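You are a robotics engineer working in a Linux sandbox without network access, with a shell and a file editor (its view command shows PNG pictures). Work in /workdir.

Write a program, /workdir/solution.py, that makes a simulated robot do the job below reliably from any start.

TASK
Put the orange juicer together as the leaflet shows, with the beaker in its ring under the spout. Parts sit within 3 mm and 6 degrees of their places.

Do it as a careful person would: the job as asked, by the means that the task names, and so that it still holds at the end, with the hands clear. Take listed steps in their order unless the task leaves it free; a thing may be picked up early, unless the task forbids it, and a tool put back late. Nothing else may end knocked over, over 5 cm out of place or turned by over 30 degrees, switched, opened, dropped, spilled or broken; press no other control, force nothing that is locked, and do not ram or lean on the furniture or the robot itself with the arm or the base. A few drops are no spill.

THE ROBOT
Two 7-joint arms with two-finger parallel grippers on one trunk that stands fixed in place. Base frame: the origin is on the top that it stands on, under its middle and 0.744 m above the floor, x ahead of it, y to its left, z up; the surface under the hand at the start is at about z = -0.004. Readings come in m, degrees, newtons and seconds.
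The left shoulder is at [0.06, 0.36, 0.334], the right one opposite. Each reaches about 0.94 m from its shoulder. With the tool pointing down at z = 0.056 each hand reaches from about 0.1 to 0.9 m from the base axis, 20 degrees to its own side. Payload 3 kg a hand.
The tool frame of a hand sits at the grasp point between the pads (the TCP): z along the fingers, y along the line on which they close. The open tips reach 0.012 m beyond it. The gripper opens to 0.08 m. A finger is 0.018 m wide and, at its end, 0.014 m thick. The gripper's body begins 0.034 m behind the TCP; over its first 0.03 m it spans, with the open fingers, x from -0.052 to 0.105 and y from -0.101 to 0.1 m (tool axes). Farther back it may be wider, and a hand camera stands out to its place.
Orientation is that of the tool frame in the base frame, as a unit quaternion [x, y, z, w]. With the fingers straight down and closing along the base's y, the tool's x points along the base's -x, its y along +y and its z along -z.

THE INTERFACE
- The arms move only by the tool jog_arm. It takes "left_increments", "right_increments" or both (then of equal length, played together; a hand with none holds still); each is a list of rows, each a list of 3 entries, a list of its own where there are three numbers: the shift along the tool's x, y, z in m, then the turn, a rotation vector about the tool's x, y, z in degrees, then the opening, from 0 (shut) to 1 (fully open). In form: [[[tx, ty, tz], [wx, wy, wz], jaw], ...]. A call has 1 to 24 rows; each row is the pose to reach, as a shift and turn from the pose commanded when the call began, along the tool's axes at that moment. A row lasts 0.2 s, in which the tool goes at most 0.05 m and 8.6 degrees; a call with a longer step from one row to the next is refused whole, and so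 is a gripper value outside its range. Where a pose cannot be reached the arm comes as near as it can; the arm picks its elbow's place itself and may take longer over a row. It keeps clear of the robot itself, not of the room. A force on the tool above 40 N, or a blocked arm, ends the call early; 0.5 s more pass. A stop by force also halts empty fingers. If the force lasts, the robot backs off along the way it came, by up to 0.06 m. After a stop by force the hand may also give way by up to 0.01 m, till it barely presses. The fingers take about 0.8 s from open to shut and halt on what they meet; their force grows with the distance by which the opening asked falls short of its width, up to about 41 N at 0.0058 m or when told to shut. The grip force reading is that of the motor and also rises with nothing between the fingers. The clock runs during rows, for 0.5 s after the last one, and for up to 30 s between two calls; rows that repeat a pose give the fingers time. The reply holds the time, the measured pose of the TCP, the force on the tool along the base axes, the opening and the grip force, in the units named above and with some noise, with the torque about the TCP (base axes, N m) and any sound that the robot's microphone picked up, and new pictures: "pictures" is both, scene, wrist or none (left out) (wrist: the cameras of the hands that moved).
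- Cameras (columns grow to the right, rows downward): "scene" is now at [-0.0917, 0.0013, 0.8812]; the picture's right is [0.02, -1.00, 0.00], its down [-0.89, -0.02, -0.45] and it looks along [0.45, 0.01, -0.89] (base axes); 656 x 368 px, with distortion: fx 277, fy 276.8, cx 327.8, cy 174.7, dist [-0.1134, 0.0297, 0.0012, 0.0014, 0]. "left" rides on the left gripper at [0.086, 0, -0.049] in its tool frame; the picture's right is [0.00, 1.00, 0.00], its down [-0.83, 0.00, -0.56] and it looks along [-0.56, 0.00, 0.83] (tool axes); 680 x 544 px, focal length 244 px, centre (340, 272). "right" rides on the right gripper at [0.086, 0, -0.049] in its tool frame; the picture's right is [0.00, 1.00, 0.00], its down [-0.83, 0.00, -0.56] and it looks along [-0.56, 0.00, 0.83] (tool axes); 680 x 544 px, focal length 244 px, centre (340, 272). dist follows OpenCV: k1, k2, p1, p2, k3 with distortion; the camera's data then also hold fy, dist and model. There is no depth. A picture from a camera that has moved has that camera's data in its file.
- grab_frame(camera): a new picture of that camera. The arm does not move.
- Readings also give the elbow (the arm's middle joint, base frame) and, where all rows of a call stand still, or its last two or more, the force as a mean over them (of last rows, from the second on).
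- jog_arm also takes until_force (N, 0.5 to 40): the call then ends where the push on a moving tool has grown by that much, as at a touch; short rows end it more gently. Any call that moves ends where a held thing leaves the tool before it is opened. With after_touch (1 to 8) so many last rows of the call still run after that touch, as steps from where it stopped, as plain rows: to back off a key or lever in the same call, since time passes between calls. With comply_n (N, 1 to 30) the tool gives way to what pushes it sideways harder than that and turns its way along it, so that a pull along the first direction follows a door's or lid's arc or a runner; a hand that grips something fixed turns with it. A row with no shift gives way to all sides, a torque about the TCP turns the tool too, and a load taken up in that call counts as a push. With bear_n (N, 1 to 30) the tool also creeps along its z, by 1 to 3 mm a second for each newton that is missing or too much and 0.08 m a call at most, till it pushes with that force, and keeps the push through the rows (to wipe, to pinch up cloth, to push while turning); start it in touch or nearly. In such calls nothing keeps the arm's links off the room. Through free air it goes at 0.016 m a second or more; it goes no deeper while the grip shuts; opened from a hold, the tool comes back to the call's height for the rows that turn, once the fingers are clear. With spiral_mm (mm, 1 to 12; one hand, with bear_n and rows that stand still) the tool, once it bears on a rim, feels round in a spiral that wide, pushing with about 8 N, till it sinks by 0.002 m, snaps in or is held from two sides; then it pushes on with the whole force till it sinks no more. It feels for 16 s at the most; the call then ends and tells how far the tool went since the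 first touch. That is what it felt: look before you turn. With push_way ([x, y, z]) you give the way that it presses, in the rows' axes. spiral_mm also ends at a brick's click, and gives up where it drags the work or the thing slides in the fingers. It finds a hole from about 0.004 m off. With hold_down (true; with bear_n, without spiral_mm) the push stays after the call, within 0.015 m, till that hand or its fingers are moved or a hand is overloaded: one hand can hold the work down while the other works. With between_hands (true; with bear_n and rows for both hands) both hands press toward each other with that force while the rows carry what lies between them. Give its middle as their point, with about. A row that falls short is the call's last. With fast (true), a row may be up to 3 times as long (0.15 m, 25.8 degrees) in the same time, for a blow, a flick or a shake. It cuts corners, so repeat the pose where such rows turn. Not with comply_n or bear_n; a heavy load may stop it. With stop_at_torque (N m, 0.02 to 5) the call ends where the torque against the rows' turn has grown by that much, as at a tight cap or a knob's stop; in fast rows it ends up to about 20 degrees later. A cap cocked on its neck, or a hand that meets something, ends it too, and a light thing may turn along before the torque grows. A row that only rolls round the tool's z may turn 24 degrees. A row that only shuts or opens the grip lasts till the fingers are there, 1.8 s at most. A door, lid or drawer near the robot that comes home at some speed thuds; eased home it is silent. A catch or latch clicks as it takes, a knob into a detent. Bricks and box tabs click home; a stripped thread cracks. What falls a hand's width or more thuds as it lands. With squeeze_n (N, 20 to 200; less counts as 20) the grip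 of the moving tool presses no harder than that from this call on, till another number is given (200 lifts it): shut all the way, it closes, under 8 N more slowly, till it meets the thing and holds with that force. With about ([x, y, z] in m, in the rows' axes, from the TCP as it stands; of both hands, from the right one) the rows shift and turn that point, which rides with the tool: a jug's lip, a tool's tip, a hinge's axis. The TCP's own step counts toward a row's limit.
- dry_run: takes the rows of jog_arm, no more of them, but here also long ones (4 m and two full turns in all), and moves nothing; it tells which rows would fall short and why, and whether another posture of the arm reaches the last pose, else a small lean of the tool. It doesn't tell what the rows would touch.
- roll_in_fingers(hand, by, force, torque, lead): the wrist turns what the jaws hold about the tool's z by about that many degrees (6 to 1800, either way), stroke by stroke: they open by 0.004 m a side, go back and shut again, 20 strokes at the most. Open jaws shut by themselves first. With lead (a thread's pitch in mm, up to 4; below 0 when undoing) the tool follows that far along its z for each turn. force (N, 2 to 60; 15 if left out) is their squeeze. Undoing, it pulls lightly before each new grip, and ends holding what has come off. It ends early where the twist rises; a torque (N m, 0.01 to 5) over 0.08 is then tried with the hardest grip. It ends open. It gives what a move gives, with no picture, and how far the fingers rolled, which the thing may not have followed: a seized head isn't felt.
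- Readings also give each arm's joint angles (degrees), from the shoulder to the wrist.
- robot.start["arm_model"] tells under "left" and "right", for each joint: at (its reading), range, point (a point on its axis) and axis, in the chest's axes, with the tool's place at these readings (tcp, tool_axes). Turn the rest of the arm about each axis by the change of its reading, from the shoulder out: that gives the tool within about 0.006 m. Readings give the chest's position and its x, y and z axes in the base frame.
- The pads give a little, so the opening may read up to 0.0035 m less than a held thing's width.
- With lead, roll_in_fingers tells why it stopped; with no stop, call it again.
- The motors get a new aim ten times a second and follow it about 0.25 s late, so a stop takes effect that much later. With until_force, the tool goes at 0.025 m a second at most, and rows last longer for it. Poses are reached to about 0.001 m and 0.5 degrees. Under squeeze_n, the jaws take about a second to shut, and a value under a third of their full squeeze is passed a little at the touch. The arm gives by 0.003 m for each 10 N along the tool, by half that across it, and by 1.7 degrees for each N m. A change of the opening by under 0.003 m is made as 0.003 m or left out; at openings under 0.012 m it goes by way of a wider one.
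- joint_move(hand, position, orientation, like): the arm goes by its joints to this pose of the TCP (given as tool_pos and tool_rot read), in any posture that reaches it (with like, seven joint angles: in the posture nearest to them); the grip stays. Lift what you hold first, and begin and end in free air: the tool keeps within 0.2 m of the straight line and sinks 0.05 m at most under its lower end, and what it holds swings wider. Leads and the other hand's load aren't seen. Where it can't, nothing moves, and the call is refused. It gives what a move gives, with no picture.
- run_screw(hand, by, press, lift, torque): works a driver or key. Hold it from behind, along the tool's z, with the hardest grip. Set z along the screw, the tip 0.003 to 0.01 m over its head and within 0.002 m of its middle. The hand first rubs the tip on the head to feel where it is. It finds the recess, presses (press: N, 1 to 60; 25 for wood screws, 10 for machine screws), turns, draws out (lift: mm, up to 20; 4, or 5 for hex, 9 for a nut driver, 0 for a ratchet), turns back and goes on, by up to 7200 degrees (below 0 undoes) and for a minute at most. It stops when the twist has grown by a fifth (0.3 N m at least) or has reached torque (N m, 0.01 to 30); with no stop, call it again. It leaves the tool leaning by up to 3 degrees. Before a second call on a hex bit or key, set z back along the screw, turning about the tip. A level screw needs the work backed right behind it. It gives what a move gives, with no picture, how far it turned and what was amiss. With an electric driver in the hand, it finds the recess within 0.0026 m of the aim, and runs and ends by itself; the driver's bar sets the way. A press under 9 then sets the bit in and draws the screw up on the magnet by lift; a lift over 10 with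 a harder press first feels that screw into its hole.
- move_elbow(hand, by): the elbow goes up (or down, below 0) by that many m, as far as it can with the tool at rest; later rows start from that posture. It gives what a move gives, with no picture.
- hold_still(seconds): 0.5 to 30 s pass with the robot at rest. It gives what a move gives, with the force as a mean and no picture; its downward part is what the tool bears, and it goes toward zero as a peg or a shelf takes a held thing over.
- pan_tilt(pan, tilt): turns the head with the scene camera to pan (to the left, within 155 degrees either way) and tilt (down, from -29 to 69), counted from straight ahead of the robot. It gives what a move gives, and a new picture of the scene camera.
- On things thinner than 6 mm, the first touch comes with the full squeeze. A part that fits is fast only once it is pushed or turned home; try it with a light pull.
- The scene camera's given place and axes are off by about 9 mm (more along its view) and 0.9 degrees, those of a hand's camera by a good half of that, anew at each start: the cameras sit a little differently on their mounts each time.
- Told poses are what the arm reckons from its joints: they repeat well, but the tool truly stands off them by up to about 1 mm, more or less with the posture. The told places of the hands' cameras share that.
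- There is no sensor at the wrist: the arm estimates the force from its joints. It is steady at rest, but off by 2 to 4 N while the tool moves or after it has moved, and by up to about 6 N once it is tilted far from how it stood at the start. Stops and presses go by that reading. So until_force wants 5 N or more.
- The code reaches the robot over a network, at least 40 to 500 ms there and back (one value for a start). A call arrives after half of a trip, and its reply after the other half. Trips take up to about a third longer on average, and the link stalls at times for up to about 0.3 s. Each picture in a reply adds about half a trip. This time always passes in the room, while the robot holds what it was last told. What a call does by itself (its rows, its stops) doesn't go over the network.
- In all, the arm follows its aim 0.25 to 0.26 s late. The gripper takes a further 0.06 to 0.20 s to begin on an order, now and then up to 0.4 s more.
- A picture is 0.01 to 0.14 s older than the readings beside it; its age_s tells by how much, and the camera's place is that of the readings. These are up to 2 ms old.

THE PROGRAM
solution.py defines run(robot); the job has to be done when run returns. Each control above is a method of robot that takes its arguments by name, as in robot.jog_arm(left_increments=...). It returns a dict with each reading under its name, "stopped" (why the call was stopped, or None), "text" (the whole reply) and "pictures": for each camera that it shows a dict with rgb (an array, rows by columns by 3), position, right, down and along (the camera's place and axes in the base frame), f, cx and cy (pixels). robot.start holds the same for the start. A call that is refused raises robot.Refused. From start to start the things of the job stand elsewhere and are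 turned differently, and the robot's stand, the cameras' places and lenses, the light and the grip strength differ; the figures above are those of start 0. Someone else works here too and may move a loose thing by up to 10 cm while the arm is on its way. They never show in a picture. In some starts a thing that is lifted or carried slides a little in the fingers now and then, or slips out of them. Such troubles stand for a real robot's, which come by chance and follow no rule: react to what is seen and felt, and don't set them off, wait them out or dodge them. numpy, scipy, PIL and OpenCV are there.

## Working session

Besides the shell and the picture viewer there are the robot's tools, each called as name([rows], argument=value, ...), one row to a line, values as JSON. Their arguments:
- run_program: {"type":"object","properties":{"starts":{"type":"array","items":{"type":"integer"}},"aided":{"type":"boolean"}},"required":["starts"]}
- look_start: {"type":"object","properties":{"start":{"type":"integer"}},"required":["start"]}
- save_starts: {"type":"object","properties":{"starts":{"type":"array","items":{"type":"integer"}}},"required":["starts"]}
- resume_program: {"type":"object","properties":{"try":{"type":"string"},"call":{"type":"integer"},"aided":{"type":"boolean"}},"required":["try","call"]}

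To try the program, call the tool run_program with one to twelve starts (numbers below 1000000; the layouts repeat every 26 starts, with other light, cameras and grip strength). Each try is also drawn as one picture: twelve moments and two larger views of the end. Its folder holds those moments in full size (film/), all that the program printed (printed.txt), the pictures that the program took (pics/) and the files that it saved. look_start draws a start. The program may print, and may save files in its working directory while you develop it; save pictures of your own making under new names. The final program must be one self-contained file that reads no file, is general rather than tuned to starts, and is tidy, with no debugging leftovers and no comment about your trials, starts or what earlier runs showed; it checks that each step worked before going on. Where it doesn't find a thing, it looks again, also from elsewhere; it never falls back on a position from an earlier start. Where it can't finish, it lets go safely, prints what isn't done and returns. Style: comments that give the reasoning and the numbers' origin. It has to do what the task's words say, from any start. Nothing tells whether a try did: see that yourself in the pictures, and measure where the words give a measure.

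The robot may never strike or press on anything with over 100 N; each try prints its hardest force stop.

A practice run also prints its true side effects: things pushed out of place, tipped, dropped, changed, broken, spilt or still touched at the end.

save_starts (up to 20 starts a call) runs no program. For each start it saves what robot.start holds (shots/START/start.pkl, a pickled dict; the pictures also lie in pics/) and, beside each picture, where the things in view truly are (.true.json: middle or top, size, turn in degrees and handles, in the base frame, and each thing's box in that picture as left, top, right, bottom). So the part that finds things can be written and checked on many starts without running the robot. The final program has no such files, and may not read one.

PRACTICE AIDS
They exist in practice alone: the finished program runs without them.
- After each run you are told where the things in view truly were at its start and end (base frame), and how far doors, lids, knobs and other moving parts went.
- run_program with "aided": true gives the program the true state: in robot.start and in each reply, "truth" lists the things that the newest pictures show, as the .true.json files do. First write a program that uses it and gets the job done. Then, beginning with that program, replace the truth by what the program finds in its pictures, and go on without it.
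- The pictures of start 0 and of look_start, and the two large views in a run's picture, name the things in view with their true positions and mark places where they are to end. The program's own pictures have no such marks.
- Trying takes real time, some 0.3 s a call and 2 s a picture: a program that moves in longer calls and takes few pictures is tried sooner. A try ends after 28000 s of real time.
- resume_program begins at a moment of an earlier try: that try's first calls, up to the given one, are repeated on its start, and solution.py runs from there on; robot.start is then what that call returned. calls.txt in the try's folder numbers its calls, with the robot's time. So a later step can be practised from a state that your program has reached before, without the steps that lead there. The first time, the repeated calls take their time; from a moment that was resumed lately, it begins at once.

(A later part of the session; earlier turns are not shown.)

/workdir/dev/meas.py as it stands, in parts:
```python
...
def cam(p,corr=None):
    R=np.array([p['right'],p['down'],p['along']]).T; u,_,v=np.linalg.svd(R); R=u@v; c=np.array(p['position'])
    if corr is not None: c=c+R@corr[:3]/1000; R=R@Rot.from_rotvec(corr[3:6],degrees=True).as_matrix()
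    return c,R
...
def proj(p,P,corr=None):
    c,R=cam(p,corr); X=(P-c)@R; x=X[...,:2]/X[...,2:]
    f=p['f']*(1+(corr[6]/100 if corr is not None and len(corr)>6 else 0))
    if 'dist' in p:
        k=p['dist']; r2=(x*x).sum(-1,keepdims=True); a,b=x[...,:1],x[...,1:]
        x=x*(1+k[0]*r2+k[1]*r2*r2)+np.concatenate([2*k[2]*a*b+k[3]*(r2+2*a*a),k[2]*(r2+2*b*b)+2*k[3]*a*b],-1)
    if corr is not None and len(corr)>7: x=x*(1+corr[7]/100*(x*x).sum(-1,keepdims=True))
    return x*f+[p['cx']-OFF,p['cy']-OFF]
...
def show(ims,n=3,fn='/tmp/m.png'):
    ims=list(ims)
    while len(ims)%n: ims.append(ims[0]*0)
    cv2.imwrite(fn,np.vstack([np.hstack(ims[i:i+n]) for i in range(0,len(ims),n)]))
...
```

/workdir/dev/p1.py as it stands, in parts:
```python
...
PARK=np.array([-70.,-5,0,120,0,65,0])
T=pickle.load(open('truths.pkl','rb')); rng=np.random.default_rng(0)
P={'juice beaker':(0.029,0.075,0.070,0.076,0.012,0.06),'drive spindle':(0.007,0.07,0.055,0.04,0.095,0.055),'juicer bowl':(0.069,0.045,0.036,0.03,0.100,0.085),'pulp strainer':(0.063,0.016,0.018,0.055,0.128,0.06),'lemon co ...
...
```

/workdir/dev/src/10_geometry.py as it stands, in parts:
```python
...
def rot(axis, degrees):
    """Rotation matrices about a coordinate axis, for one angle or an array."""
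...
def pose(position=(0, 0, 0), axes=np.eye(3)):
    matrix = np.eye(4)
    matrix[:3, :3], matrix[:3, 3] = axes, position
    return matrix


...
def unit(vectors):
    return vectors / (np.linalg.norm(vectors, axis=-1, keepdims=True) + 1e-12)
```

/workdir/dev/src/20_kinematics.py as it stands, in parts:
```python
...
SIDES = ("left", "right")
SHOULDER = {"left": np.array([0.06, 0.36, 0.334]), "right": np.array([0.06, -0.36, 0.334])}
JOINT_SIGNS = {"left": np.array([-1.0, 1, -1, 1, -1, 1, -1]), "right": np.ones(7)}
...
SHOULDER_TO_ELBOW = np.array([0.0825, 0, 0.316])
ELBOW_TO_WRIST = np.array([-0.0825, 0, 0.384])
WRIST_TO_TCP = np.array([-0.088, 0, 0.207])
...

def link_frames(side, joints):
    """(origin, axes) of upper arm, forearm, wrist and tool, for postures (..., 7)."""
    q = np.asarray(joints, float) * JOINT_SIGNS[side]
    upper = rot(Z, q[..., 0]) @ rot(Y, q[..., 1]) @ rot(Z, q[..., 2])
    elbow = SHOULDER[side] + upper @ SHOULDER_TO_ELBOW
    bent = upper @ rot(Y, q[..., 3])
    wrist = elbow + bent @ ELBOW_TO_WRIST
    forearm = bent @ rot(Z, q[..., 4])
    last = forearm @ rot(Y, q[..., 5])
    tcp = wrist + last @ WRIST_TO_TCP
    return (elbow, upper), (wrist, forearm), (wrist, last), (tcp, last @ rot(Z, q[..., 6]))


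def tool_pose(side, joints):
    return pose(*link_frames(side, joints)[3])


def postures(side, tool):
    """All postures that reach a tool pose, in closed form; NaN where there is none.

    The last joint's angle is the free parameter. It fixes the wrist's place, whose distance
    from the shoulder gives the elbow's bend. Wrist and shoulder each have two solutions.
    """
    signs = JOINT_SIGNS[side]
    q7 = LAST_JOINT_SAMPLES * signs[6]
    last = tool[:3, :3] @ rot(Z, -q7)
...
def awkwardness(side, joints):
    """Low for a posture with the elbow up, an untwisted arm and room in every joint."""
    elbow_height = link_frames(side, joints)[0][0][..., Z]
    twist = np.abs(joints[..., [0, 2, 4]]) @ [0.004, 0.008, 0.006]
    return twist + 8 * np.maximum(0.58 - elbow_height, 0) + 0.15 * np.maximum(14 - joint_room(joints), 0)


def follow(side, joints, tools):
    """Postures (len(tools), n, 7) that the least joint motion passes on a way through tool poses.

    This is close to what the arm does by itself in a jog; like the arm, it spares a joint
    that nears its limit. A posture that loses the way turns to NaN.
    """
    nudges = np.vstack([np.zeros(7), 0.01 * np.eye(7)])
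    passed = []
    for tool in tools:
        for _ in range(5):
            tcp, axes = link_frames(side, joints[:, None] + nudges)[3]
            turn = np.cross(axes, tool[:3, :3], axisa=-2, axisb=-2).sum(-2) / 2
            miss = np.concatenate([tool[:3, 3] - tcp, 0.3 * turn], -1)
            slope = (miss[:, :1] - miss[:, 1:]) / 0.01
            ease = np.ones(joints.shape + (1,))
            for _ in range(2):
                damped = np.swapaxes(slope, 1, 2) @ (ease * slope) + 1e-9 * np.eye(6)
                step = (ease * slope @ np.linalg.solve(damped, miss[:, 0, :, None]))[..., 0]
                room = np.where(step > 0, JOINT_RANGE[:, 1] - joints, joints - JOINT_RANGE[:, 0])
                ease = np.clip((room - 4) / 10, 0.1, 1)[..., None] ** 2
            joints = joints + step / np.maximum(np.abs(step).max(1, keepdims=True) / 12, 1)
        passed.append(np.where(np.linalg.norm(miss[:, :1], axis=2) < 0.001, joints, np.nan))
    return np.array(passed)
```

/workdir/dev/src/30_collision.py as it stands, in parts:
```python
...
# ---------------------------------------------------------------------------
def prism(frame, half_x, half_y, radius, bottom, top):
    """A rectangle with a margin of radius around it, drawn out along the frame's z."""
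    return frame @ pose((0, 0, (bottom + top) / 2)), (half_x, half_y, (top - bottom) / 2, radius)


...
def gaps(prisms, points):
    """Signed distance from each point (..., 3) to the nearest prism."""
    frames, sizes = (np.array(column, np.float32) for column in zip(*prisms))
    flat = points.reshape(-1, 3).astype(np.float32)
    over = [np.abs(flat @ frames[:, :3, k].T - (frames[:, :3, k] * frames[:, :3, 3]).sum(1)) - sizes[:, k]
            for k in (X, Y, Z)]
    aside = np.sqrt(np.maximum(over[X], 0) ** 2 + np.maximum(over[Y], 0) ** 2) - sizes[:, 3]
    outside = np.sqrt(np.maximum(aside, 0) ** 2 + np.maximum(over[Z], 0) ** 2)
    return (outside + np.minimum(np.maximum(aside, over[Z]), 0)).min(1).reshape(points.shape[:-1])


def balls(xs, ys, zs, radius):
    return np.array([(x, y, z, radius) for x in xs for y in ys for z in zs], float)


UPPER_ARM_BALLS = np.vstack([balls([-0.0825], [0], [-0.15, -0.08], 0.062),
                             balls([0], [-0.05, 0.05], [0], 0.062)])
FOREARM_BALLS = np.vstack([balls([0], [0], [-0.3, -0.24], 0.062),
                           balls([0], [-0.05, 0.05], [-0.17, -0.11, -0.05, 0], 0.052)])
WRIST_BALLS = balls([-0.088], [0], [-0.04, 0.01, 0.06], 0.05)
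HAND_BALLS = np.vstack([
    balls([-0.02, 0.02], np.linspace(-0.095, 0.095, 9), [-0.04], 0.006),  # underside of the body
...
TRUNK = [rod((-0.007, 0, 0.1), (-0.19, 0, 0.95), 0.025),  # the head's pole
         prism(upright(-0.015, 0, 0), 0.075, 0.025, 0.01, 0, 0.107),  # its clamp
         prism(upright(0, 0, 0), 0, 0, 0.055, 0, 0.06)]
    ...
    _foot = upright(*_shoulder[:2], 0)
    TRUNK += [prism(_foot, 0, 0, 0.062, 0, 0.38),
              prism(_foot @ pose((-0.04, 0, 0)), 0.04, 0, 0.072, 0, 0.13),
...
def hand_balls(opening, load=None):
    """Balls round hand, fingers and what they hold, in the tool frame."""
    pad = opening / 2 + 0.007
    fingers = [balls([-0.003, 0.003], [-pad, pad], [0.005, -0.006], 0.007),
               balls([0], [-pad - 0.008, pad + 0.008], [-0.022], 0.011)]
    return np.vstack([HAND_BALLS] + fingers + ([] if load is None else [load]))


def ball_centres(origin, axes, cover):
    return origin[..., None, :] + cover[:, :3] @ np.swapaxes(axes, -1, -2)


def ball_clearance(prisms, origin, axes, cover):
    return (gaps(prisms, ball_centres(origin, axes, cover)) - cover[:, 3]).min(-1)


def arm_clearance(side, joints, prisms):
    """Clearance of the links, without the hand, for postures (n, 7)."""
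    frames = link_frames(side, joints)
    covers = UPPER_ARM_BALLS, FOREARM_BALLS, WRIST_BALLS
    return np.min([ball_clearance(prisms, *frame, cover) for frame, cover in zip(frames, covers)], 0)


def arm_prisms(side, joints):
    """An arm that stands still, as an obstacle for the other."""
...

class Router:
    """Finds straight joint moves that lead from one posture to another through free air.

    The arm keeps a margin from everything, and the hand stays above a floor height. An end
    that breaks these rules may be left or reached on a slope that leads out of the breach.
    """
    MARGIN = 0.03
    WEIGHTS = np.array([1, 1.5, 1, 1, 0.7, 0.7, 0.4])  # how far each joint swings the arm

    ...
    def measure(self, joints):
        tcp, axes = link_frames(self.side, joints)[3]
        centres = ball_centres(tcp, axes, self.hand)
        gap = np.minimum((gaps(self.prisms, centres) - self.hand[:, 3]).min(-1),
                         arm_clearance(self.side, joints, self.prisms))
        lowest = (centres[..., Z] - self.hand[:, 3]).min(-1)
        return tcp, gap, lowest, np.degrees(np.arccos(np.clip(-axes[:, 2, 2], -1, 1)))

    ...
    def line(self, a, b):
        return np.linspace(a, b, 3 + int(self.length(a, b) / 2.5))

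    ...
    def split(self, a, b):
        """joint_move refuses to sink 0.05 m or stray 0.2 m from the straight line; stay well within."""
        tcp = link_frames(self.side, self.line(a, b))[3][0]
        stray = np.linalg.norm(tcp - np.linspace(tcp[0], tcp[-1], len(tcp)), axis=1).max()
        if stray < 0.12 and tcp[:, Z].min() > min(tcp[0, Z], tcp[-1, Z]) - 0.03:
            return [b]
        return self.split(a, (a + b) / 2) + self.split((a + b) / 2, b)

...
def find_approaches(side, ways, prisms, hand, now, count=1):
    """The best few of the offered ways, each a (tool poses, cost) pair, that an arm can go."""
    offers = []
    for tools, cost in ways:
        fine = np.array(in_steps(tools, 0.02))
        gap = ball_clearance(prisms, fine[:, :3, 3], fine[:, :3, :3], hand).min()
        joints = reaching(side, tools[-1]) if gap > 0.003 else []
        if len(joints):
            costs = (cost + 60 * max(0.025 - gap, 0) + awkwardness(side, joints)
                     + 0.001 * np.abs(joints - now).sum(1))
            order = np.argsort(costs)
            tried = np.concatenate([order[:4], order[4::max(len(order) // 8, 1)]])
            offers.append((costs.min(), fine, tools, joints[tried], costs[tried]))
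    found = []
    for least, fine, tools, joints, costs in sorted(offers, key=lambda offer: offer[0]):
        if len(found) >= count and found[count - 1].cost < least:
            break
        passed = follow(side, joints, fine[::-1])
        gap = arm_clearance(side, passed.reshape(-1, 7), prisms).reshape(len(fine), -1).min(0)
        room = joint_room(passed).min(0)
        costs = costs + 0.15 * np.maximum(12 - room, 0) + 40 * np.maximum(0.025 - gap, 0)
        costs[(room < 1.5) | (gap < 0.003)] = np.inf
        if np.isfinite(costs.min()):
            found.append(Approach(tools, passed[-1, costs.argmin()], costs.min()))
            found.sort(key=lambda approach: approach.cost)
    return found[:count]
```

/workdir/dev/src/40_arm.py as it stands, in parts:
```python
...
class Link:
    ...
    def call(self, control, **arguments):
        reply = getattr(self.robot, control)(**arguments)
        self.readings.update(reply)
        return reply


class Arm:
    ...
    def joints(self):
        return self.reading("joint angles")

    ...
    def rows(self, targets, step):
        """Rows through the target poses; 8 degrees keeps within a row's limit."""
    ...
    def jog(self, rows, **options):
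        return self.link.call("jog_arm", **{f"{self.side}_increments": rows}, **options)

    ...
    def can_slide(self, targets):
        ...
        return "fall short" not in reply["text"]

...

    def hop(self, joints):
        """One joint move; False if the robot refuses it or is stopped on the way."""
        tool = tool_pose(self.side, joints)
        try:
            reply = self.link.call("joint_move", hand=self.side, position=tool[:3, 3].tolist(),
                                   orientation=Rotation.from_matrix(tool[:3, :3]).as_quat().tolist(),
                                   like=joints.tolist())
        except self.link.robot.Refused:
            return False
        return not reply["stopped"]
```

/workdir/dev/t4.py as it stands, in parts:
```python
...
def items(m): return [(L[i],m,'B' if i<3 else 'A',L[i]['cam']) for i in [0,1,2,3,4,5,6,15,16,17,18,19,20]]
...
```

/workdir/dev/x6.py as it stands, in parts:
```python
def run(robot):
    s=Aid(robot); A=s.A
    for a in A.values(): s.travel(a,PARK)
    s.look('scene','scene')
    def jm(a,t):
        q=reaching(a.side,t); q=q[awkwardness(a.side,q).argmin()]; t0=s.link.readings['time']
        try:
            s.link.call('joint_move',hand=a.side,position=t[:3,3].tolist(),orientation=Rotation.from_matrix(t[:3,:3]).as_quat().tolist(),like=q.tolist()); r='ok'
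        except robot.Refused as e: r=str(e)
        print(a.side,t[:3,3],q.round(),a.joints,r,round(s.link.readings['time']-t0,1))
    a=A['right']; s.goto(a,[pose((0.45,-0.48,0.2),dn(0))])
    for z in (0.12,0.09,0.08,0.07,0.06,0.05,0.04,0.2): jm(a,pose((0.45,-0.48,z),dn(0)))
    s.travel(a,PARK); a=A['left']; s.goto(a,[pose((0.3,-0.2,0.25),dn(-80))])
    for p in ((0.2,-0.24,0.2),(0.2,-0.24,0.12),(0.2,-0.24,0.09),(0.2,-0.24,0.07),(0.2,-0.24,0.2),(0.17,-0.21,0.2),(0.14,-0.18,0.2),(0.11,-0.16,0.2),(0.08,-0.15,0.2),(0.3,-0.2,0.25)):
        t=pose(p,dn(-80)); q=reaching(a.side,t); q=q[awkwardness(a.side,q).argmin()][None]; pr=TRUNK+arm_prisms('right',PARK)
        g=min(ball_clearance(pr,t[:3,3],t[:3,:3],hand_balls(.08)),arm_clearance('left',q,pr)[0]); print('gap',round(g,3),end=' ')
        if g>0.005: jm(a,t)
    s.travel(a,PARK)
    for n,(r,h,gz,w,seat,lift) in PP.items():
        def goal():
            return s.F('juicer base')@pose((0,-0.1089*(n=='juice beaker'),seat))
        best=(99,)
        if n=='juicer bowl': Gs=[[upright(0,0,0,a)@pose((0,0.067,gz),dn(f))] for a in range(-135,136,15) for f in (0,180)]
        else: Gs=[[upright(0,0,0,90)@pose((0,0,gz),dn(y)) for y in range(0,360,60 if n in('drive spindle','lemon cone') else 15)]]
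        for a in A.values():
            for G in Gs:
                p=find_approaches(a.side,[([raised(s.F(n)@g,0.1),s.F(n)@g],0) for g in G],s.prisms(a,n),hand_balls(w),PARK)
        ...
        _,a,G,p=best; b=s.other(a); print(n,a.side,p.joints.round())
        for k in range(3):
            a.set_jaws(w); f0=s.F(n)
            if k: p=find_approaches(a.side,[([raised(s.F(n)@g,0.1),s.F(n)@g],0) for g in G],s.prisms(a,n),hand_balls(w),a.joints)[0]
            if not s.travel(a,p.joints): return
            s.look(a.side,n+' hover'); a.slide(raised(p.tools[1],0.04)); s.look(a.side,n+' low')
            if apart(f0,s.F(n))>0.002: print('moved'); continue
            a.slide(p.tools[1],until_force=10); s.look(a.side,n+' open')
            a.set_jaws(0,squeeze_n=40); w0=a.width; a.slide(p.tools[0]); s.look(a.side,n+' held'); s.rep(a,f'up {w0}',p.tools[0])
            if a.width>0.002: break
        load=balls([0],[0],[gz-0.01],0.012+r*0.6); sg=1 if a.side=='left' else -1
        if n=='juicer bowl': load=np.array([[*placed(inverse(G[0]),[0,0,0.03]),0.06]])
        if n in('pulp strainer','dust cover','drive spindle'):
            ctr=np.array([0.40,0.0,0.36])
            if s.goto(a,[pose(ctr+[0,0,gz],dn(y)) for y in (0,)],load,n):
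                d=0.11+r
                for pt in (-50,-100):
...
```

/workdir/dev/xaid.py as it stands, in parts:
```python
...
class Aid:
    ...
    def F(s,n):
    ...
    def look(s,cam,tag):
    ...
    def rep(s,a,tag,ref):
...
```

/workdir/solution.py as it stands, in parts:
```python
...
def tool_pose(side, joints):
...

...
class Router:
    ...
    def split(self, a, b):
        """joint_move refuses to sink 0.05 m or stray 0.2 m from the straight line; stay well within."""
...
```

```bash
cd /workdir/runs/010_start13; grep -v "^off" printed.txt | sed -e 's/ the force on the tool changed by as much as /F/' -e 's/| \[\]//' -e 's/\] \[[^]]*\] w/] w/' | cut -c1-190 | head -75
```

```text
right [ 0.45 -0.48  0.12] [ 25.   2. -41. 155.   4.  23. -20.] [ 10.4   2.1 -27.  154.9   3.   23.2 -19.3] ok 1.7
right [ 0.45 -0.48  0.09] [ -7.   8. -10. 154.   4.  18. -20.] [ -6.3   7.6  -9.9 154.5   4.6  18.2 -20.5] ok 1.3
right [ 0.45 -0.48  0.08] [ -9.   9.  -7. 154.   4.  16. -20.] [ -6.5   9.5  -9.3 154.2   5.9  16.5 -21.4] ok 0.9
right [ 0.45 -0.48  0.07] [-11.  11.  -5. 154.   4.  15. -20.] [-10.8  11.4  -5.3 153.9   4.6  14.8 -20.5] ok 0.9
right [ 0.45 -0.48  0.06] [-12.  13.  -4. 154.   4.  13. -20.] [-11.3  13.4  -4.7 153.5   5.4  13.2 -21.1] ok 0.9
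right [ 0.45 -0.48  0.05] [-13.  15.  -3. 153.   4.  11. -20.] [-11.7  15.3  -4.1 153.2   6.1  11.6 -21.6] ok 0.8
right [ 0.45 -0.48  0.04] [-14.  17.  -2. 153.   4.  10. -20.] [-12.2  17.4  -3.5 152.7   6.6  10.1 -22.1] ok 0.9
right [ 0.45 -0.48  0.2 ] [ -8. -11.  -9. 153.  -3.  38. -15.] [ -9.9 -11.2  -7.5 153.3  -2.2  37.7 -15.5] ok 1.6
gap 0.025 left [ 0.2  -0.24  0.2 ] [ 67.  21.  10. 112.  -5.  48.   0.] [ 52.1  15.8  15.7 110.9  -5.2  54.1  -9.6] it found no way there; nothing moved 0.0
gap 0.026 left [ 0.2  -0.24  0.12] [ 71.  28.   6. 113.  -5.  39.   0.] [ 52.1  15.8  15.7 110.9  -5.2  54.1  -9.6] it found no way there; nothing moved 0.0
gap 0.02 left [ 0.2  -0.24  0.09] [ 72.  32.   5. 112.  -5.  36.   0.] [ 52.1  15.8  15.7 110.9  -5.2  54.1  -9.6] it found no way there; nothing moved 0.0
gap 0.02 left [ 0.2  -0.24  0.07] [ 72.  34.   5. 112.  -5.  34.   0.] [ 52.1  15.8  15.7 110.9  -5.2  54.1  -9.6] it found no way there; nothing moved 0.0
gap 0.025 left [ 0.2  -0.24  0.2 ] [ 67.  21.  10. 112.  -5.  48.   0.] [ 52.1  15.8  15.7 110.9  -5.2  54.1  -9.6] it found no way there; nothing moved 0.0
gap 0.027 left [ 0.17 -0.21  0.2 ] [ 75.  15.   4. 120.  -1.  45.   0.] [ 75.   14.9   4.1 119.7  -1.5  45.5   0.2] ok 2.2
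gap 0.038 left [ 0.14 -0.18  0.2 ] [ 63.  10.  19. 127.  -5.  43.   5.] [ 64.5  10.3  17.2 127.   -4.4  43.3   4.8] ok 2.0
gap 0.047 left [ 0.11 -0.16  0.2 ] [ 80.   6.   4. 132.  -1.  42.   5.] [ 78.4   6.5   6.1 131.8  -1.   41.7   5.4] ok 1.2
gap 0.036 left [ 0.08 -0.15  0.2 ] [ 64.   5.  24. 134.  -3.  41.  10.] [ 63.2   5.1  24.5 134.2  -3.2  41.2  10.2] ok 1.3
gap 0.052 left [ 0.3  -0.2   0.25] [ 53.  16.  14. 111.  -5.  54. -10.] [ 51.   15.7  16.8 111.1  -5.3  53.7  -9.8] ok 2.3
juice beaker left [ 56.  -0.   2. 148.   0.  33.  -6.]
   up 0.0564 d [ 0.8 -0.1 -0.1] yaw 0.2 F [-1.2 -1.7 -1.8] w 0.0564 |  | ['taken']
   touch 2.4 0.0 0 d [ 2.7 -0.5  4.6] yaw -0.1 F [-2.  -1.2  0.2] w 0.0564 |Fw 
   touch -2.4 0.0 0 d [-2.  -0.1  0.5] yaw -0.1 F [-0.5  1.2  0.3] w 0.0564 |Fw 
   touch 0.0 2.4 0 d [0.6 2.8 4.3] yaw 0.1 F [-1.2 -0.9  3.3] w 0.0564 |Fw 
   touch 0.0 -2.4 0 d [ 1.1 -2.7  4. ] yaw 0.1 F [-0.8  0.2  1.4] w 0.0564 |Fw 
   touch 4.8 0.0 0 d [5.  0.7 3.9] yaw 0.1 F [-0.7 -0.3 -0.4] w 0.0564 |Fw 
   touch -4.8 0.0 0 d [-5.1 -0.6  3.8] yaw -0.3 F [-0.3 -0.2  1.7] w 0.0564 |Fw 
   touch 0.0 4.8 0 d [0.6 4.2 4. ] yaw -0.3 F [-1.1  0.7  0.3] w 0.0561 |Fw 
   touch 0.0 -4.8 0 d [ 0.  -5.1  3.7] yaw -0.1 F [-1.6  0.  -0.6] w 0.0561 |Fw 
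   touch 0.0 0.0 0 d [ 0.4 -0.1 -0.8] yaw 0.2 F [-1.   0.6 -1.8] w 0.0561 |Fw 
   press d [ 0.9 -0.5 -1.2] yaw 0.2 F [-1.3  3.2 10.7] w 0.0561 |  
    {'name': 'juice beaker', 'centre': [0.442, -0.023, 0.042], 'size': [0.058, 0.057, 0.075], 'yaw': -58.0, 'tilt': 0, 'foot_top_z': [0.004, 0.079]} [0.509, -0.035, 0.052] -101.0 [-0.006, 0.
drive spindle right [ 69.  13.   1. 130.  -0.  36. -15.]
   up 0.0119 d [ 0.5 -0.2  0.2] yaw -0.1 F [-1.6  1.2 -2. ] w 0.0119 |  | ['taken']
goto failed left
   touch 1.2 0.0 0 d [ 0.7  0.2 -0.3] yaw -0.3 F [-1.8  1.9  1.5] w 0.0119 | F 
   touch -1.2 0.0 0 d [-0.5 -0.1 -0.4] yaw -0.4 F [-1.1  0.7  1.5] w 0.0119 | F 
   touch 0.0 1.2 0 d [ 0.   0.6 -0.6] yaw 0.1 F [-1.  -0.9  2.3] w 0.0119 | F 
   touch 0.0 -1.2 0 d [ 0.2 -0.7 -0.7] yaw 0.1 F [-0.1  1.4  1.1] w 0.0119 | F 
   touch 2.4 0.0 0 d [ 2.5  0.4 14.5] yaw -0.3 F [-2.1  0.   0.4] w 0.0119 | F 
   touch -2.4 0.0 0 d [-0.8  0.2 -0.8] yaw 0.1 F [ 1.1 -1.4 -1.1] w 0.0119 | F 
   touch 0.0 2.4 0 d [ 0.2  2.  14.3] yaw 0.2 F [-2.1 -0.2  0.3] w 0.0119 | F 
   touch 0.0 -2.4 0 d [-0.2 -0.7 -0.8] yaw 0.1 F [-0.1  2.5  0.7] w 0.0119 | F 
   touch 0.0 0.0 5 d [-0.1 -0.2  2.9] yaw 5.0 F [-1.8  0.  -3.3] w 0.0119 | F 
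   touch 0.0 0.0 -10 d [ 0.1 -0.1 12.2] yaw -10.0 F [-0.9  0.9  0.3] w 0.0119 | F 
   touch 0.0 0.0 15 d [ 0.   0.3 12.2] yaw 15.0 F [0.2 1.2 0.9] w 0.0119 | F 
   touch 0.0 0.0 30 d [ 0.2  0.  12.5] yaw 29.8 F [-0.9  0.2  1.4] w 0.0119 | F 
   touch 0.0 0.0 0 d [ 0.7  0.2 -1.2] yaw -0.3 F [-2.6  1.3  1.2] w 0.0119 | F 
   twist d [ 0.7 -0.2 -1.2] yaw -6.7 F [-2.1  0.1  1.7] w 0.0122 |  the torque grew by the amount asked; the com 
   press d [ 0.8 -0.1 -1.2] yaw -6.4 F [-5.1 -1.8 10.3] w 0.0122 |  
    {'name': 'drive spindle', 'centre': [0.548, -0.043, 0.129], 'size': [0.012, 0.014, 0.07], 'yaw': 134.0, 'tilt': 0, 'foot_top_z': [0.094, 0.164]} [0.509, -0.035, 0.052] -101.0 [-0.006, 0.
juicer bowl right [ 70.  32.  -1. 104.   0.  44.  60.]
   up 0.0041 d [-0.3  1.  -0.2] yaw -0.1 F [-1.1  0.  -1.7] w 0.0037 |  | ['taken']
   touch 1.8 0.0 0 d [1.6 0.5 0.1] yaw 0.0 F [-2.7  0.9  0.7] w 0.0037 | F 
   touch -1.8 0.0 0 d [-1.3  0.5  0. ] yaw 0.0 F [-2.5  0.3 -0.4] w 0.0037 | F 
   touch 0.0 1.8 0 d [0.  2.1 0. ] yaw 0.3 F [-1.5 -0.2 -0.5] w 0.0037 | F 
   touch 0.0 -1.8 0 d [-0.1 -0.7  5.9] yaw -0.4 F [-1.   3.7  0.2] w 0.0037 | F 
   touch 3.6 0.0 0 d [2.9 0.5 2.7] yaw 0.5 F [-3.2  2.5  0.9] w 0.0037 | F 
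   touch -3.6 0.0 0 d [-3.5  0.7 17. ] yaw 0.0 F [-1.5 -0.4 -1.6] w 0.0037 | F 
   touch 0.0 3.6 0 d [ 0.8  3.3 14.6] yaw -0.1 F [-1.6 -0.9  0.7] w 0.0037 | F 
   touch 0.0 -3.6 0 d [ 0.1 -3.  16.4] yaw 0.6 F [-1.2 -0.4 -0.1] w 0.0037 | F 
   touch 0.0 0.0 3 d [3.8 1.2 5.9] yaw 3.1 F [0.6 2.2 0.3] w 0.0037 | F 
   touch 0.0 0.0 -3 d [-2.9 -1.2  3.4] yaw -3.1 F [-0.3  1.9  1.1] w 0.0041 | F 
   touch 0.0 0.0 6 d [7.  2.6 3. ] yaw 6.0 F [0.8 1.6 2.3] w 0.0041 | F 
   touch 0.0 0.0 -6 d [-5.5 -1.4  2.8] yaw -5.8 F [-1.3 -0.2  3.6] w 0.0041 | F 
   touch 0.0 0.0 0 d [ 0.9 -0.3  1.6] yaw 0.1 F [-1.7  1.3 -1.3] w 0.0037 | F 
   press d [ 1.1  0.5 -0.8] yaw 0.2 F [-3.6  1.2 11.2] w 0.0037 |  
    {'name': 'juicer bowl', 'centre': [0.534, -0.04, 0.117], 'size': [0.137, 0.168, 0.045], 'yaw': -100.0, 'tilt': 0, 'foot_top_z': [0.094, 0.139]} [0.509, -0.035, 0.052] -101.0 [-0.006, 0.1
pulp strainer left [ 60.  41.  19.  94. -17.  47. -17.]
refused left [ 43.6  22.1  16.4  85.9 -17.3  58.1  -7.6] [ 60.  41.  19.  94. -17.  47. -17.]
refused left [ 43.6  22.1  16.4  85.9 -17.3  58.1  -7.6] [ 60.  41.  19.  94. -17.  47. -17.]
refused left [ 43.6  22.1  16.4  85.9 -17.3  58.1  -7.6] [ 60.  41.  19.  94. -17.  47. -17.]
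```

```bash
cd /workdir/dev; tail -4 ../runs/010_start13/calls.txt; python - <<'E'
s=open('src/40_arm.py').read()
i=s.index('    def hop(')
s=s[:i]+'''    def hop(self, joints):
        """One joint move; False if the arm cannot make it or is stopped on the way."""
        tool = tool_pose(self.side, joints)
        try:
            reply = self.link.call("joint_move", hand=self.side, position=tool[:3, 3].tolist(),
                                   orientation=Rotation.from_matrix(tool[:3, :3]).as_quat().tolist(),
                                   like=joints.tolist())
        except self.link.robot.Refused:
            return self.trace(joints)
        return not reply["stopped"]

    def trace(self, joints):
        """Jog along the tool's track of a joint move: jogs may pass nearer to the other arm."""
        track = np.linspace(self.joints, joints, 2 + int(np.abs(joints - self.joints).max() / 4))
        tools = [tool_pose(self.side, posture) for posture in track[1:]]
        for k in range(0, len(tools), 8):
            if not self.can_slide(tools[k:k + 8]) or self.jog(self.rows(tools[k:k + 8], 0.03)[:24])["stopped"]:
                return False
        return np.linalg.norm((self.tool - tools[-1])[:3, 3]) < 0.01
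'''
open('src/40_arm.py','w').write(s)
s=open('x6.py').read()
i=s.index("    def jm("); j=s.index("    for n,(r,h,gz,w,seat,lift)")
s=s[:i]+"    s.done=['juice beaker','drive spindle','juicer bowl']\n"+s[j:]
s=s.replace("        def goal():","        if n in s.done: continue\n        def goal():",1)
s=s.replace("    s=Aid(robot); A=s.A\n","    robot.start.update(robot.hold_still(seconds=0.5)); s=Aid(robot); A=s.A\n    s.truth.update({t['name']:t for t in TR}); s.look('scene','s0')\n")
s=s.replace("s.rep(a,f'up {w0}',p.tools[0])","s.rep(a,f'up {w0}',p.tools[0]); print([l for l in s.link.readings['text'].split('\\n') if 'truth' not in l][-3:])")
import pickle
T=pickle.load(open('truths.pkl','rb'))[13]
s='TR='+repr([t for n,t in T.items() if n not in('juice beaker','drive spindle','juicer bowl')])+'\n'+s
open('x6b.py','w').write(s)
E
cat src/[1-4]0_*.py xaid.py x6b.py > ../solution.py
```

```text
270 412.2 s jog_arm
271 414.9 s joint_move
272 416.9 s joint_move
273 418.8 s joint_move
```

resume_program(try="010_start13", call=274, aided=true)

```text
refused: call: 1 to 273 in that try
```

resume_program(try="010_start13", call=270, aided=true)

```text
start 13: the program ran to its end; ended at 431 s after 19 calls; force stops 1, the hardest at 40 N; side effects: none; picture: runs/011_start13/film.png
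truly, at the start (base frame, m): juicer base middle [0.509, -0.035, 0.052], turned -101.0 degrees; juice beaker middle [0.296, -0.017, 0.032], turned -109.0 degrees; drive spindle middle [0.246, 0.141, 0.034], turned -125.0 degrees; juicer bowl middle [0.265, 0.323, 0.017], turned -111.0 degrees; pulp strainer middle [0.229, -0.305, 0.002], turned -162.0 degrees; lemon cone middle [0.386, 0.139, 0.016], turned -20.0 degrees; orange cone middle [0.118, -0.058, 0.021], turned -60.0 degrees; dust cover middle [0.593, -0.247, 0.038], turned 140.0 degrees; leaflet middle [0.564, 0.322, 0.127], turned -90.0 degrees
truly, at the end (base frame, m): juicer base middle [0.509, -0.035, 0.052], turned -101.0 degrees; juice beaker middle [0.441, -0.023, 0.042], turned -58.0 degrees; pulp strainer middle [0.229, -0.305, 0.002], turned -162.0 degrees; lemon cone middle [0.386, 0.139, 0.016], turned -20.0 degrees; orange cone middle [0.118, -0.058, 0.021], turned -60.0 degrees; dust cover middle [0.593, -0.247, 0.038], turned 140.0 degrees; drip grid middle [0.276, -0.899, 0.005], turned -88.0 degrees; cooling block middle [0.271, -0.774, 0.005], turned -88.0 degrees; drip pan middle [0.281, -1.024, 0.002], turned -88.0 degrees; juice tank middle [0.443, -0.988, 0.054], turned -88.0 degrees
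pulp strainer left [ 60.  41.  19.  94. -17.  47. -17.]
refused left [26.6 10.5 17.8 98.8 -5.  56.4 -6.4] [ 60.  41.  19.  94. -17.  47. -17.]
refused left [ 49.9  39.3  26.1  94.2 -21.5  49.8 -11.9] [ 60.  41.  19.  94. -17.  47. -17.]
refused left [ 49.9  39.3  26.1  94.2 -21.5  49.8 -11.9] [ 60.  41.  19.  94. -17.  47. -17.]
```

```bash
cd /workdir/runs/011_start13; tail -20 calls.txt; ls film pics | head -30; cat > /tmp/t.py <<'E'
exec(''.join(open(f'/workdir/dev/src/{f}').read() for f in ('10_geometry.py','20_kinematics.py','30_collision.py')))
np.set_printoptions(precision=3,suppress=True,linewidth=200)
PARK=np.array([-61.5,-5,-8.3,120,0,65,0])
J=np.array([[49.9,39.3,26.1,94.2,-21.5,49.8,-11.9],[60,41,19,94,-17,47,-17.]]); F=link_frames('left',J)
print(F[3][0],F[1][0])
for nm,pr in (('trunk',TRUNK),('arm',arm_prisms('right',PARK))):
  print(nm,ball_clearance(pr,*F[3],hand_balls(0.055)),[ball_clearance(pr,*f,c) for f,c in zip(F,(UPPER_ARM_BALLS, FOREARM_BALLS, WRIST_BALLS))])
E
python /tmp/t.py
```

```text
267 409.9 s joint_move
268 411.0 s hold_still
269 411.1 s grab_frame
270 412.7 s jog_arm
271 413.8 s hold_still
272 414.9 s hold_still
273 415.0 s grab_frame
274 416.0 s joint_move
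275 416.8 s joint_move
276 417.9 s hold_still
277 418.0 s grab_frame
278 419.4 s jog_arm
279 422.0 s joint_move
280 423.8 s joint_move
281 425.6 s joint_move
282 425.8 s dry_run
283 430.4 s jog_arm
284 430.5 s dry_run
285 430.7 s dry_run
286 430.9 s dry_run
film:
00_0s.png
01_26s.png
02_53s.png
03_77s.png
04_101s.png
05_129s.png
06_158s.png
07_200s.png
08_250s.png
09_311s.png
10_389s.png
11_431s.png

pics:
314_scene.json
314_scene.png
318_scene.json
318_scene.png
[[ 0.274 -0.297  0.148]
 [ 0.224 -0.31   0.116]] [[ 0.263 -0.204  0.352]
 [ 0.217 -0.219  0.322]]
trunk [0.061 0.017] [array([0.031, 0.03 ]), array([0.102, 0.06 ]), array([0.111, 0.059])]
arm [0.094 0.118] [array([0.347, 0.32 ]), array([0.055, 0.017]), array([0.063, 0.012])]
```

View /workdir/runs/011_start13/film.png

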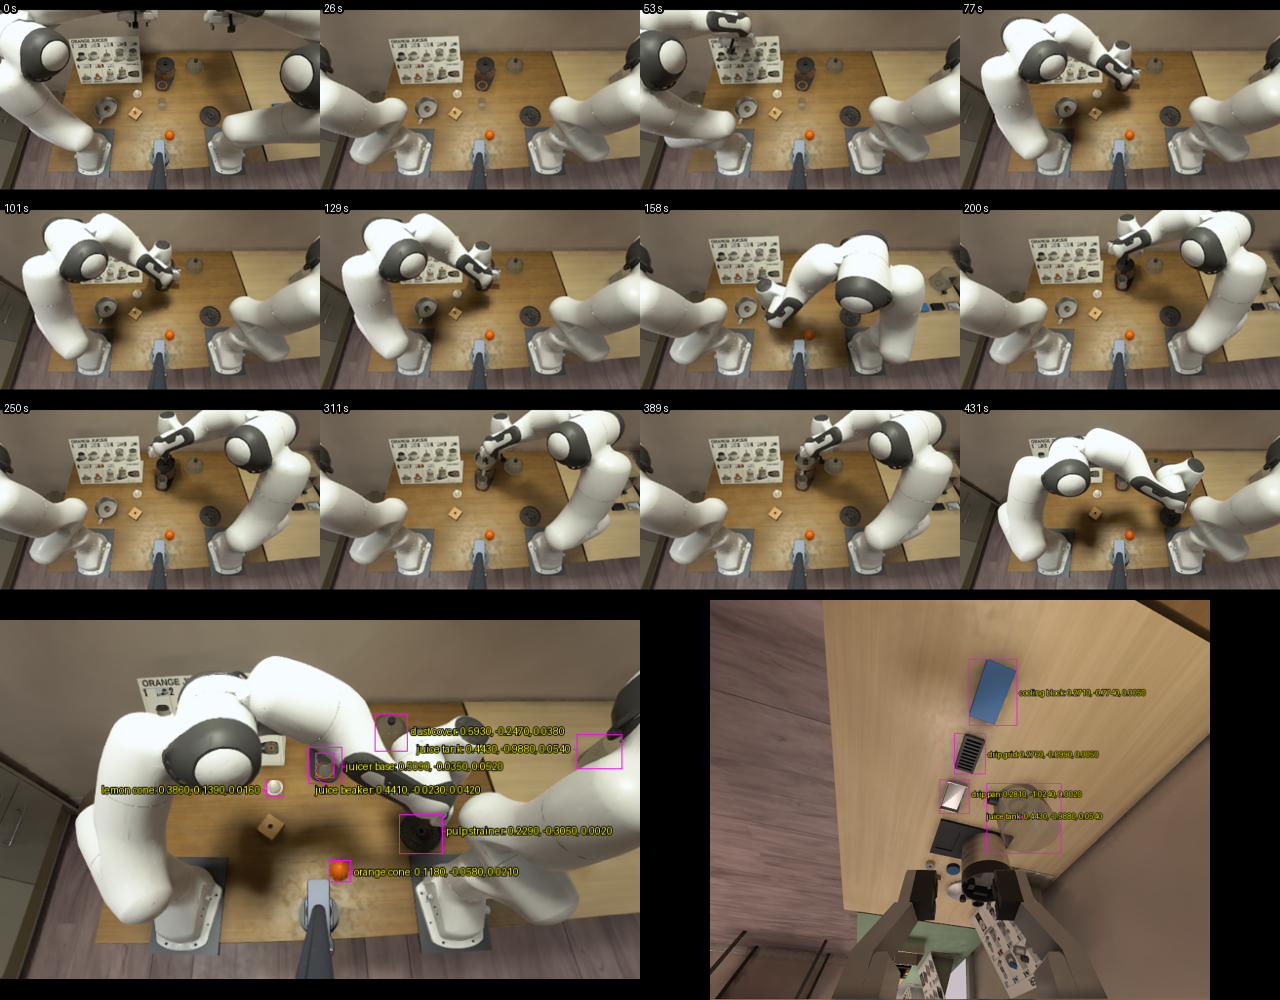

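```bash
cd /workdir/dev; python - <<'E'
s=open('src/20_kinematics.py').read()
i=s.index('def link_frames('); j=s.index('def postures(')
s=s[:i]+'''def link_frames(side, joints):
    """(origin, axes) of shoulder, upper arm, forearm, wrist and tool, for postures (..., 7)."""
    q = np.asarray(joints, float) * JOINT_SIGNS[side]
    leaning = rot(Z, q[..., 0]) @ rot(Y, q[..., 1])
    upper = leaning @ rot(Z, q[..., 2])
    elbow = SHOULDER[side] + upper @ SHOULDER_TO_ELBOW
    bent = upper @ rot(Y, q[..., 3])
    wrist = elbow + bent @ ELBOW_TO_WRIST
    forearm = bent @ rot(Z, q[..., 4])
    last = forearm @ rot(Y, q[..., 5])
    tool = wrist + last @ WRIST_TO_TCP, last @ rot(Z, q[..., 6])
    return (SHOULDER[side], leaning), (elbow, upper), (wrist, forearm), (wrist, last), tool


def tool_pose(side, joints):
    return pose(*link_frames(side, joints)[-1])


'''+s[j:]
s=s.replace("link_frames(side, joints)[0][0][..., Z]","link_frames(side, joints)[1][0][..., Z]").replace("joints[:, None] + nudges)[3]","joints[:, None] + nudges)[-1]")
open('src/20_kinematics.py','w').write(s)
s=open('src/30_collision.py').read()
s=s.replace('''def prism(frame, half_x, half_y, radius, bottom, top):
    """A rectangle with a margin of radius around it, drawn out along the frame's z."""
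    return frame @ pose((0, 0, (bottom + top) / 2)), (half_x, half_y, (top - bottom) / 2, radius)
''','''def prism(frame, half_x, half_y, radius, bottom, top, padding=0.0):
    """A rectangle with a border of radius around it, drawn out along the frame's z, then padded."""
    return frame @ pose((0, 0, (bottom + top) / 2)), (half_x, half_y, (top - bottom) / 2, radius, padding)
''')
s=s.replace('''    return (outside + np.minimum(np.maximum(aside, over[Z]), 0)).min(1).reshape(points.shape[:-1])''','''    inside = np.minimum(np.maximum(aside, over[Z]), 0)
    return (outside + inside - sizes[:, 4]).min(1).reshape(points.shape[:-1])''')
i=s.index('UPPER_ARM_BALLS ='); j=s.index('HAND_BALLS =')
s=s[:i]+'''LINK_BALLS = [  # in the order of link_frames
    np.vstack([balls([0], [-0.08, -0.03, 0.03, 0.08], [0], 0.058), balls([0], [-0.035], [-0.06], 0.06),
               balls([0], [0.035], [0.06], 0.06), balls([0], [0], [0.12, 0.17], 0.06)]),
    np.vstack([balls([-0.0825], [0], [-0.1], 0.06), balls([-0.045], [0.025], [-0.045], 0.058),
               balls([0], [-0.06, 0, 0.06], [0], 0.056)]),
    np.vstack([balls([0], [0], [-0.33, -0.28, -0.22], 0.06), balls([0], [0.045], [-0.175], 0.046),
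               balls([0], [0.085], [-0.125, -0.07], 0.036), balls([0], [-0.005, 0.04, 0.082], [0], 0.052)]),
    balls([-0.088], [0], [-0.04, 0.015, 0.07], 0.05),
    np.vstack([balls([-0.055, 0.055], [0], [-0.122], 0.03), balls([0], [-0.06, 0.06], [-0.122], 0.03)])]
LINK_RADII = np.vstack(LINK_BALLS)[:, 3]
SHOULDER_BALLS = slice(0, 8)
BEYOND_ELBOW_BALLS = slice(16, None)
'''+s[j:]
s=s.replace("prism(_foot, 0, 0, 0.062, 0, 0.38)","prism(_foot, 0, 0, 0.062, 0, 0.3)")
i=s.index('def arm_clearance('); j=s.index('class Router')
s=s[:i]+'''def link_centres(side, joints):
    return np.concatenate([ball_centres(*frame, cover)
                           for frame, cover in zip(link_frames(side, joints), LINK_BALLS)], -2)


def arm_clearance(side, joints, prisms, hand):
    """Clearance of the links from the prisms, and of links and hand from their own shoulder."""
    centres = link_centres(side, joints)
    from_prisms = (gaps(prisms, centres[:, SHOULDER_BALLS.stop:]) - LINK_RADII[SHOULDER_BALLS.stop:]).min(1)
    far = np.hstack([centres[:, BEYOND_ELBOW_BALLS], ball_centres(*link_frames(side, joints)[-1], hand)])
    radii = np.concatenate([LINK_RADII[BEYOND_ELBOW_BALLS], hand[:, 3]])[:, None] + LINK_RADII[SHOULDER_BALLS]
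    from_shoulder = np.linalg.norm(far[:, :, None] - centres[:, None, SHOULDER_BALLS], axis=3) - radii
    return np.minimum(from_prisms, from_shoulder.min((1, 2)))


def arm_prisms(side, joints):
    """An arm that stands still, as an obstacle for the other, with 0.015 m to spare."""
    links = [prism(pose(centre), 0, 0, 0, 0, 0, radius + 0.015)
             for centre, radius in zip(link_centres(side, joints), LINK_RADII)]
    return links + [prism(tool_pose(side, joints) @ pose((0.026, 0, 0)), 0.08, 0.1, 0, -0.11, 0.012, 0.015)]


'''+s[j:]
s=s.replace("link_frames(self.side, joints)[3]","link_frames(self.side, joints)[-1]").replace("self.line(a, b))[3][0]","self.line(a, b))[-1][0]")
s=s.replace("arm_clearance(self.side, joints, self.prisms))","arm_clearance(self.side, joints, self.prisms, self.hand))").replace("passed.reshape(-1, 7), prisms)","passed.reshape(-1, 7), prisms, hand)")
s=s.replace("costs[(room < 1.5) | (gap < 0.003)] = np.inf","costs[~((room > 1.5) & (gap > 0.008))] = np.inf")
open('src/30_collision.py','w').write(s)
E
cat > t9.py <<'E'
from meas import *
exec(''.join(open(f'/workdir/dev/src/{f}').read() for f in ('10_geometry.py','20_kinematics.py','30_collision.py')))
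np.set_printoptions(precision=3,suppress=True,linewidth=200)
ims=[]
L=pickle.load(open('../runs/009_start0/log.pkl','rb'))
s5=pickle.load(open('../shots/5/start.pkl','rb')); s5.update(s5['pictures']['scene'])
s23=pickle.load(open('../shots/23/start.pkl','rb')); s23.update(s23['pictures']['scene'])
for p in (L[0],s5,s23,L[42]):
    im=p['rgb'][...,::-1].copy()[:368,:656]
    for side in SIDES:
        C=link_centres(side,np.array(p[side+'_joint angles'])); c,R=cam(p)
        for k,(x,r) in enumerate(zip(C,LINK_RADII)):
            d=x-c; n=np.linalg.norm(d)
            if d@R[:,2]<0.55*n or n<r*1.2: continue
            e1=unit(np.cross(d,[0,0.1,1])); e2=unit(np.cross(d,e1)); a=np.linspace(0,6.3,30)[:,None]
            u=proj(p,x+r*n/np.sqrt(n*n-r*r)*(np.cos(a)*e1+np.sin(a)*e2)); cv2.polylines(im,[u.astype(np.int32)],False,(0,200,0) if k<13 else (255,0,0),1)
    ims.append(im)
show(ims,2)
H=hand_balls(.06)
for nm,side,q in (('hit','left',[60,41,19,94,-17,47,-17]),('ref','left',[67,21,10,112,-5,48,0]),('ok','left',[75,15,4,120,-1,45,0]),('ok','left',[63,10,19,127,-5,43,5]),('ok','left',[64,5,24,134,-3,41,10]),('ref','left',[79,33,-2,113,2,34,-5]),('ref','right',[75,40,3,101,-3,39,-35]),('ok','right',[81,24,-2,129,2,27,0]),('ok','right',[70,32,-1,104,0,44,60]),
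  ('ref','left',[50,-2,-57,171,-97,9,3]),('ref','right',[60,8,23,150,-8,23,91]),('ref','right',[-10,-25,110,149,-1,27,103]),('ref','right',[93,18,-40,162,150,-14,-37]),('ref','left',[85,-68,-89,165,151,13,-157]),
  ('ok','left',[20.7,-30.8,50.5,161.2,-150.4,-3.7,28.7]),('ok','left',[30.7,-14.3,59.7,164.2,-151.1,-25.7,18.2]),('ok','left',[-33.1,-13.8,83.,159.8,-147.1,-25.8,64.3]),('jog','left',[-82.4,-11.8,164.9,165.8,-132.4,-4.1,-9.6]),('jog','left',[-32.9,-10.3,118.8,165.6,-136.6,-13.1,-1.3]),('jog','left',[-120.5,-15.7,164.,162.1,-125.9,-4.8,34.8])):
    q=np.array([q],float); o=arm_prisms('left' if side=='right' else 'right',np.array([-65.,-5,-5,120,0,65,0])); F=link_frames(side,q)[-1]; far=[prism(pose((5,5,5)),0,0,0,0,0)]
    print(nm,side,q[0].round(),'self',arm_clearance(side,q,far,H),'trunk',arm_clearance(side,q,TRUNK,H),ball_clearance(TRUNK,*F,H),'other',arm_clearance(side,q,o,H),ball_clearance(o,*F,H))
E
python t9.py
```

```text
hit left [ 60.  41.  19.  94. -17.  47. -17.] self [0.271] trunk [0.032] [0.017] other [-0.027] [0.045]
ref left [ 67.  21.  10. 112.  -5.  48.   0.] self [0.239] trunk [0.05] [0.035] other [-0.021] [-0.002]
ok left [ 75.  15.   4. 120.  -1.  45.   0.] self [0.223] trunk [0.06] [0.048] other [-0.021] [0.022]
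ok left [ 63.  10.  19. 127.  -5.  43.   5.] self [0.212] trunk [0.064] [0.074] other [-0.011] [0.044]
ok left [ 64.   5.  24. 134.  -3.  41.  10.] self [0.196] trunk [0.068] [0.069] other [0.026] [0.077]
ref left [ 79.  33.  -2. 113.   2.  34.  -5.] self [0.233] trunk [0.046] [0.022] other [-0.012] [0.097]
ref right [ 75.  40.   3. 101.  -3.  39. -35.] self [0.252] trunk [0.027] [0.028] other [-0.042] [0.06]
ok right [ 81.  24.  -2. 129.   2.  27.   0.] self [0.206] trunk [0.066] [0.07] other [0.037] [0.099]
ok right [ 70.  32.  -1. 104.   0.  44.  60.] self [0.249] trunk [0.097] [0.105] other [0.015] [0.086]
ref left [ 50.  -2. -57. 171. -97.   9.   3.] self [0.056] trunk [0.056] [0.079] other [0.056] [0.577]
ref right [ 60.   8.  23. 150.  -8.  23.  91.] self [0.151] trunk [-0.003] [0.023] other [0.118] [0.119]
ref right [-10. -25. 110. 149.  -1.  27. 103.] self [0.157] trunk [-0.052] [-0.006] other [0.131] [0.125]
ref right [ 93.  18. -40. 162. 150. -14. -37.] self [0.042] trunk [0.042] [0.024] other [0.042] [0.5]
ref left [  85.  -68.  -89.  165.  151.   13. -157.] self [0.004] trunk [0.004] [0.202] other [0.004] [0.416]
ok left [  21.  -31.   50.  161. -150.   -4.   29.] self [0.03] trunk [0.03] [0.117] other [0.03] [0.241]
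ok left [  31.  -14.   60.  164. -151.  -26.   18.] self [0.014] trunk [-0.006] [0.042] other [0.014] [0.364]
ok left [ -33.  -14.   83.  160. -147.  -26.   64.] self [0.035] trunk [0.035] [0.054] other [0.035] [0.367]
jog left [ -82.  -12.  165.  166. -132.   -4.  -10.] self [0.093] trunk [0.022] [0.033] other [0.093] [0.401]
jog left [ -33.  -10.  119.  166. -137.  -13.   -1.] self [0.042] trunk [0.01] [0.033] other [0.042] [0.387]
jog left [-120.  -16.  164.  162. -126.   -5.   35.] self [0.121] trunk [0.064] [0.046] other [0.121] [0.401]
```

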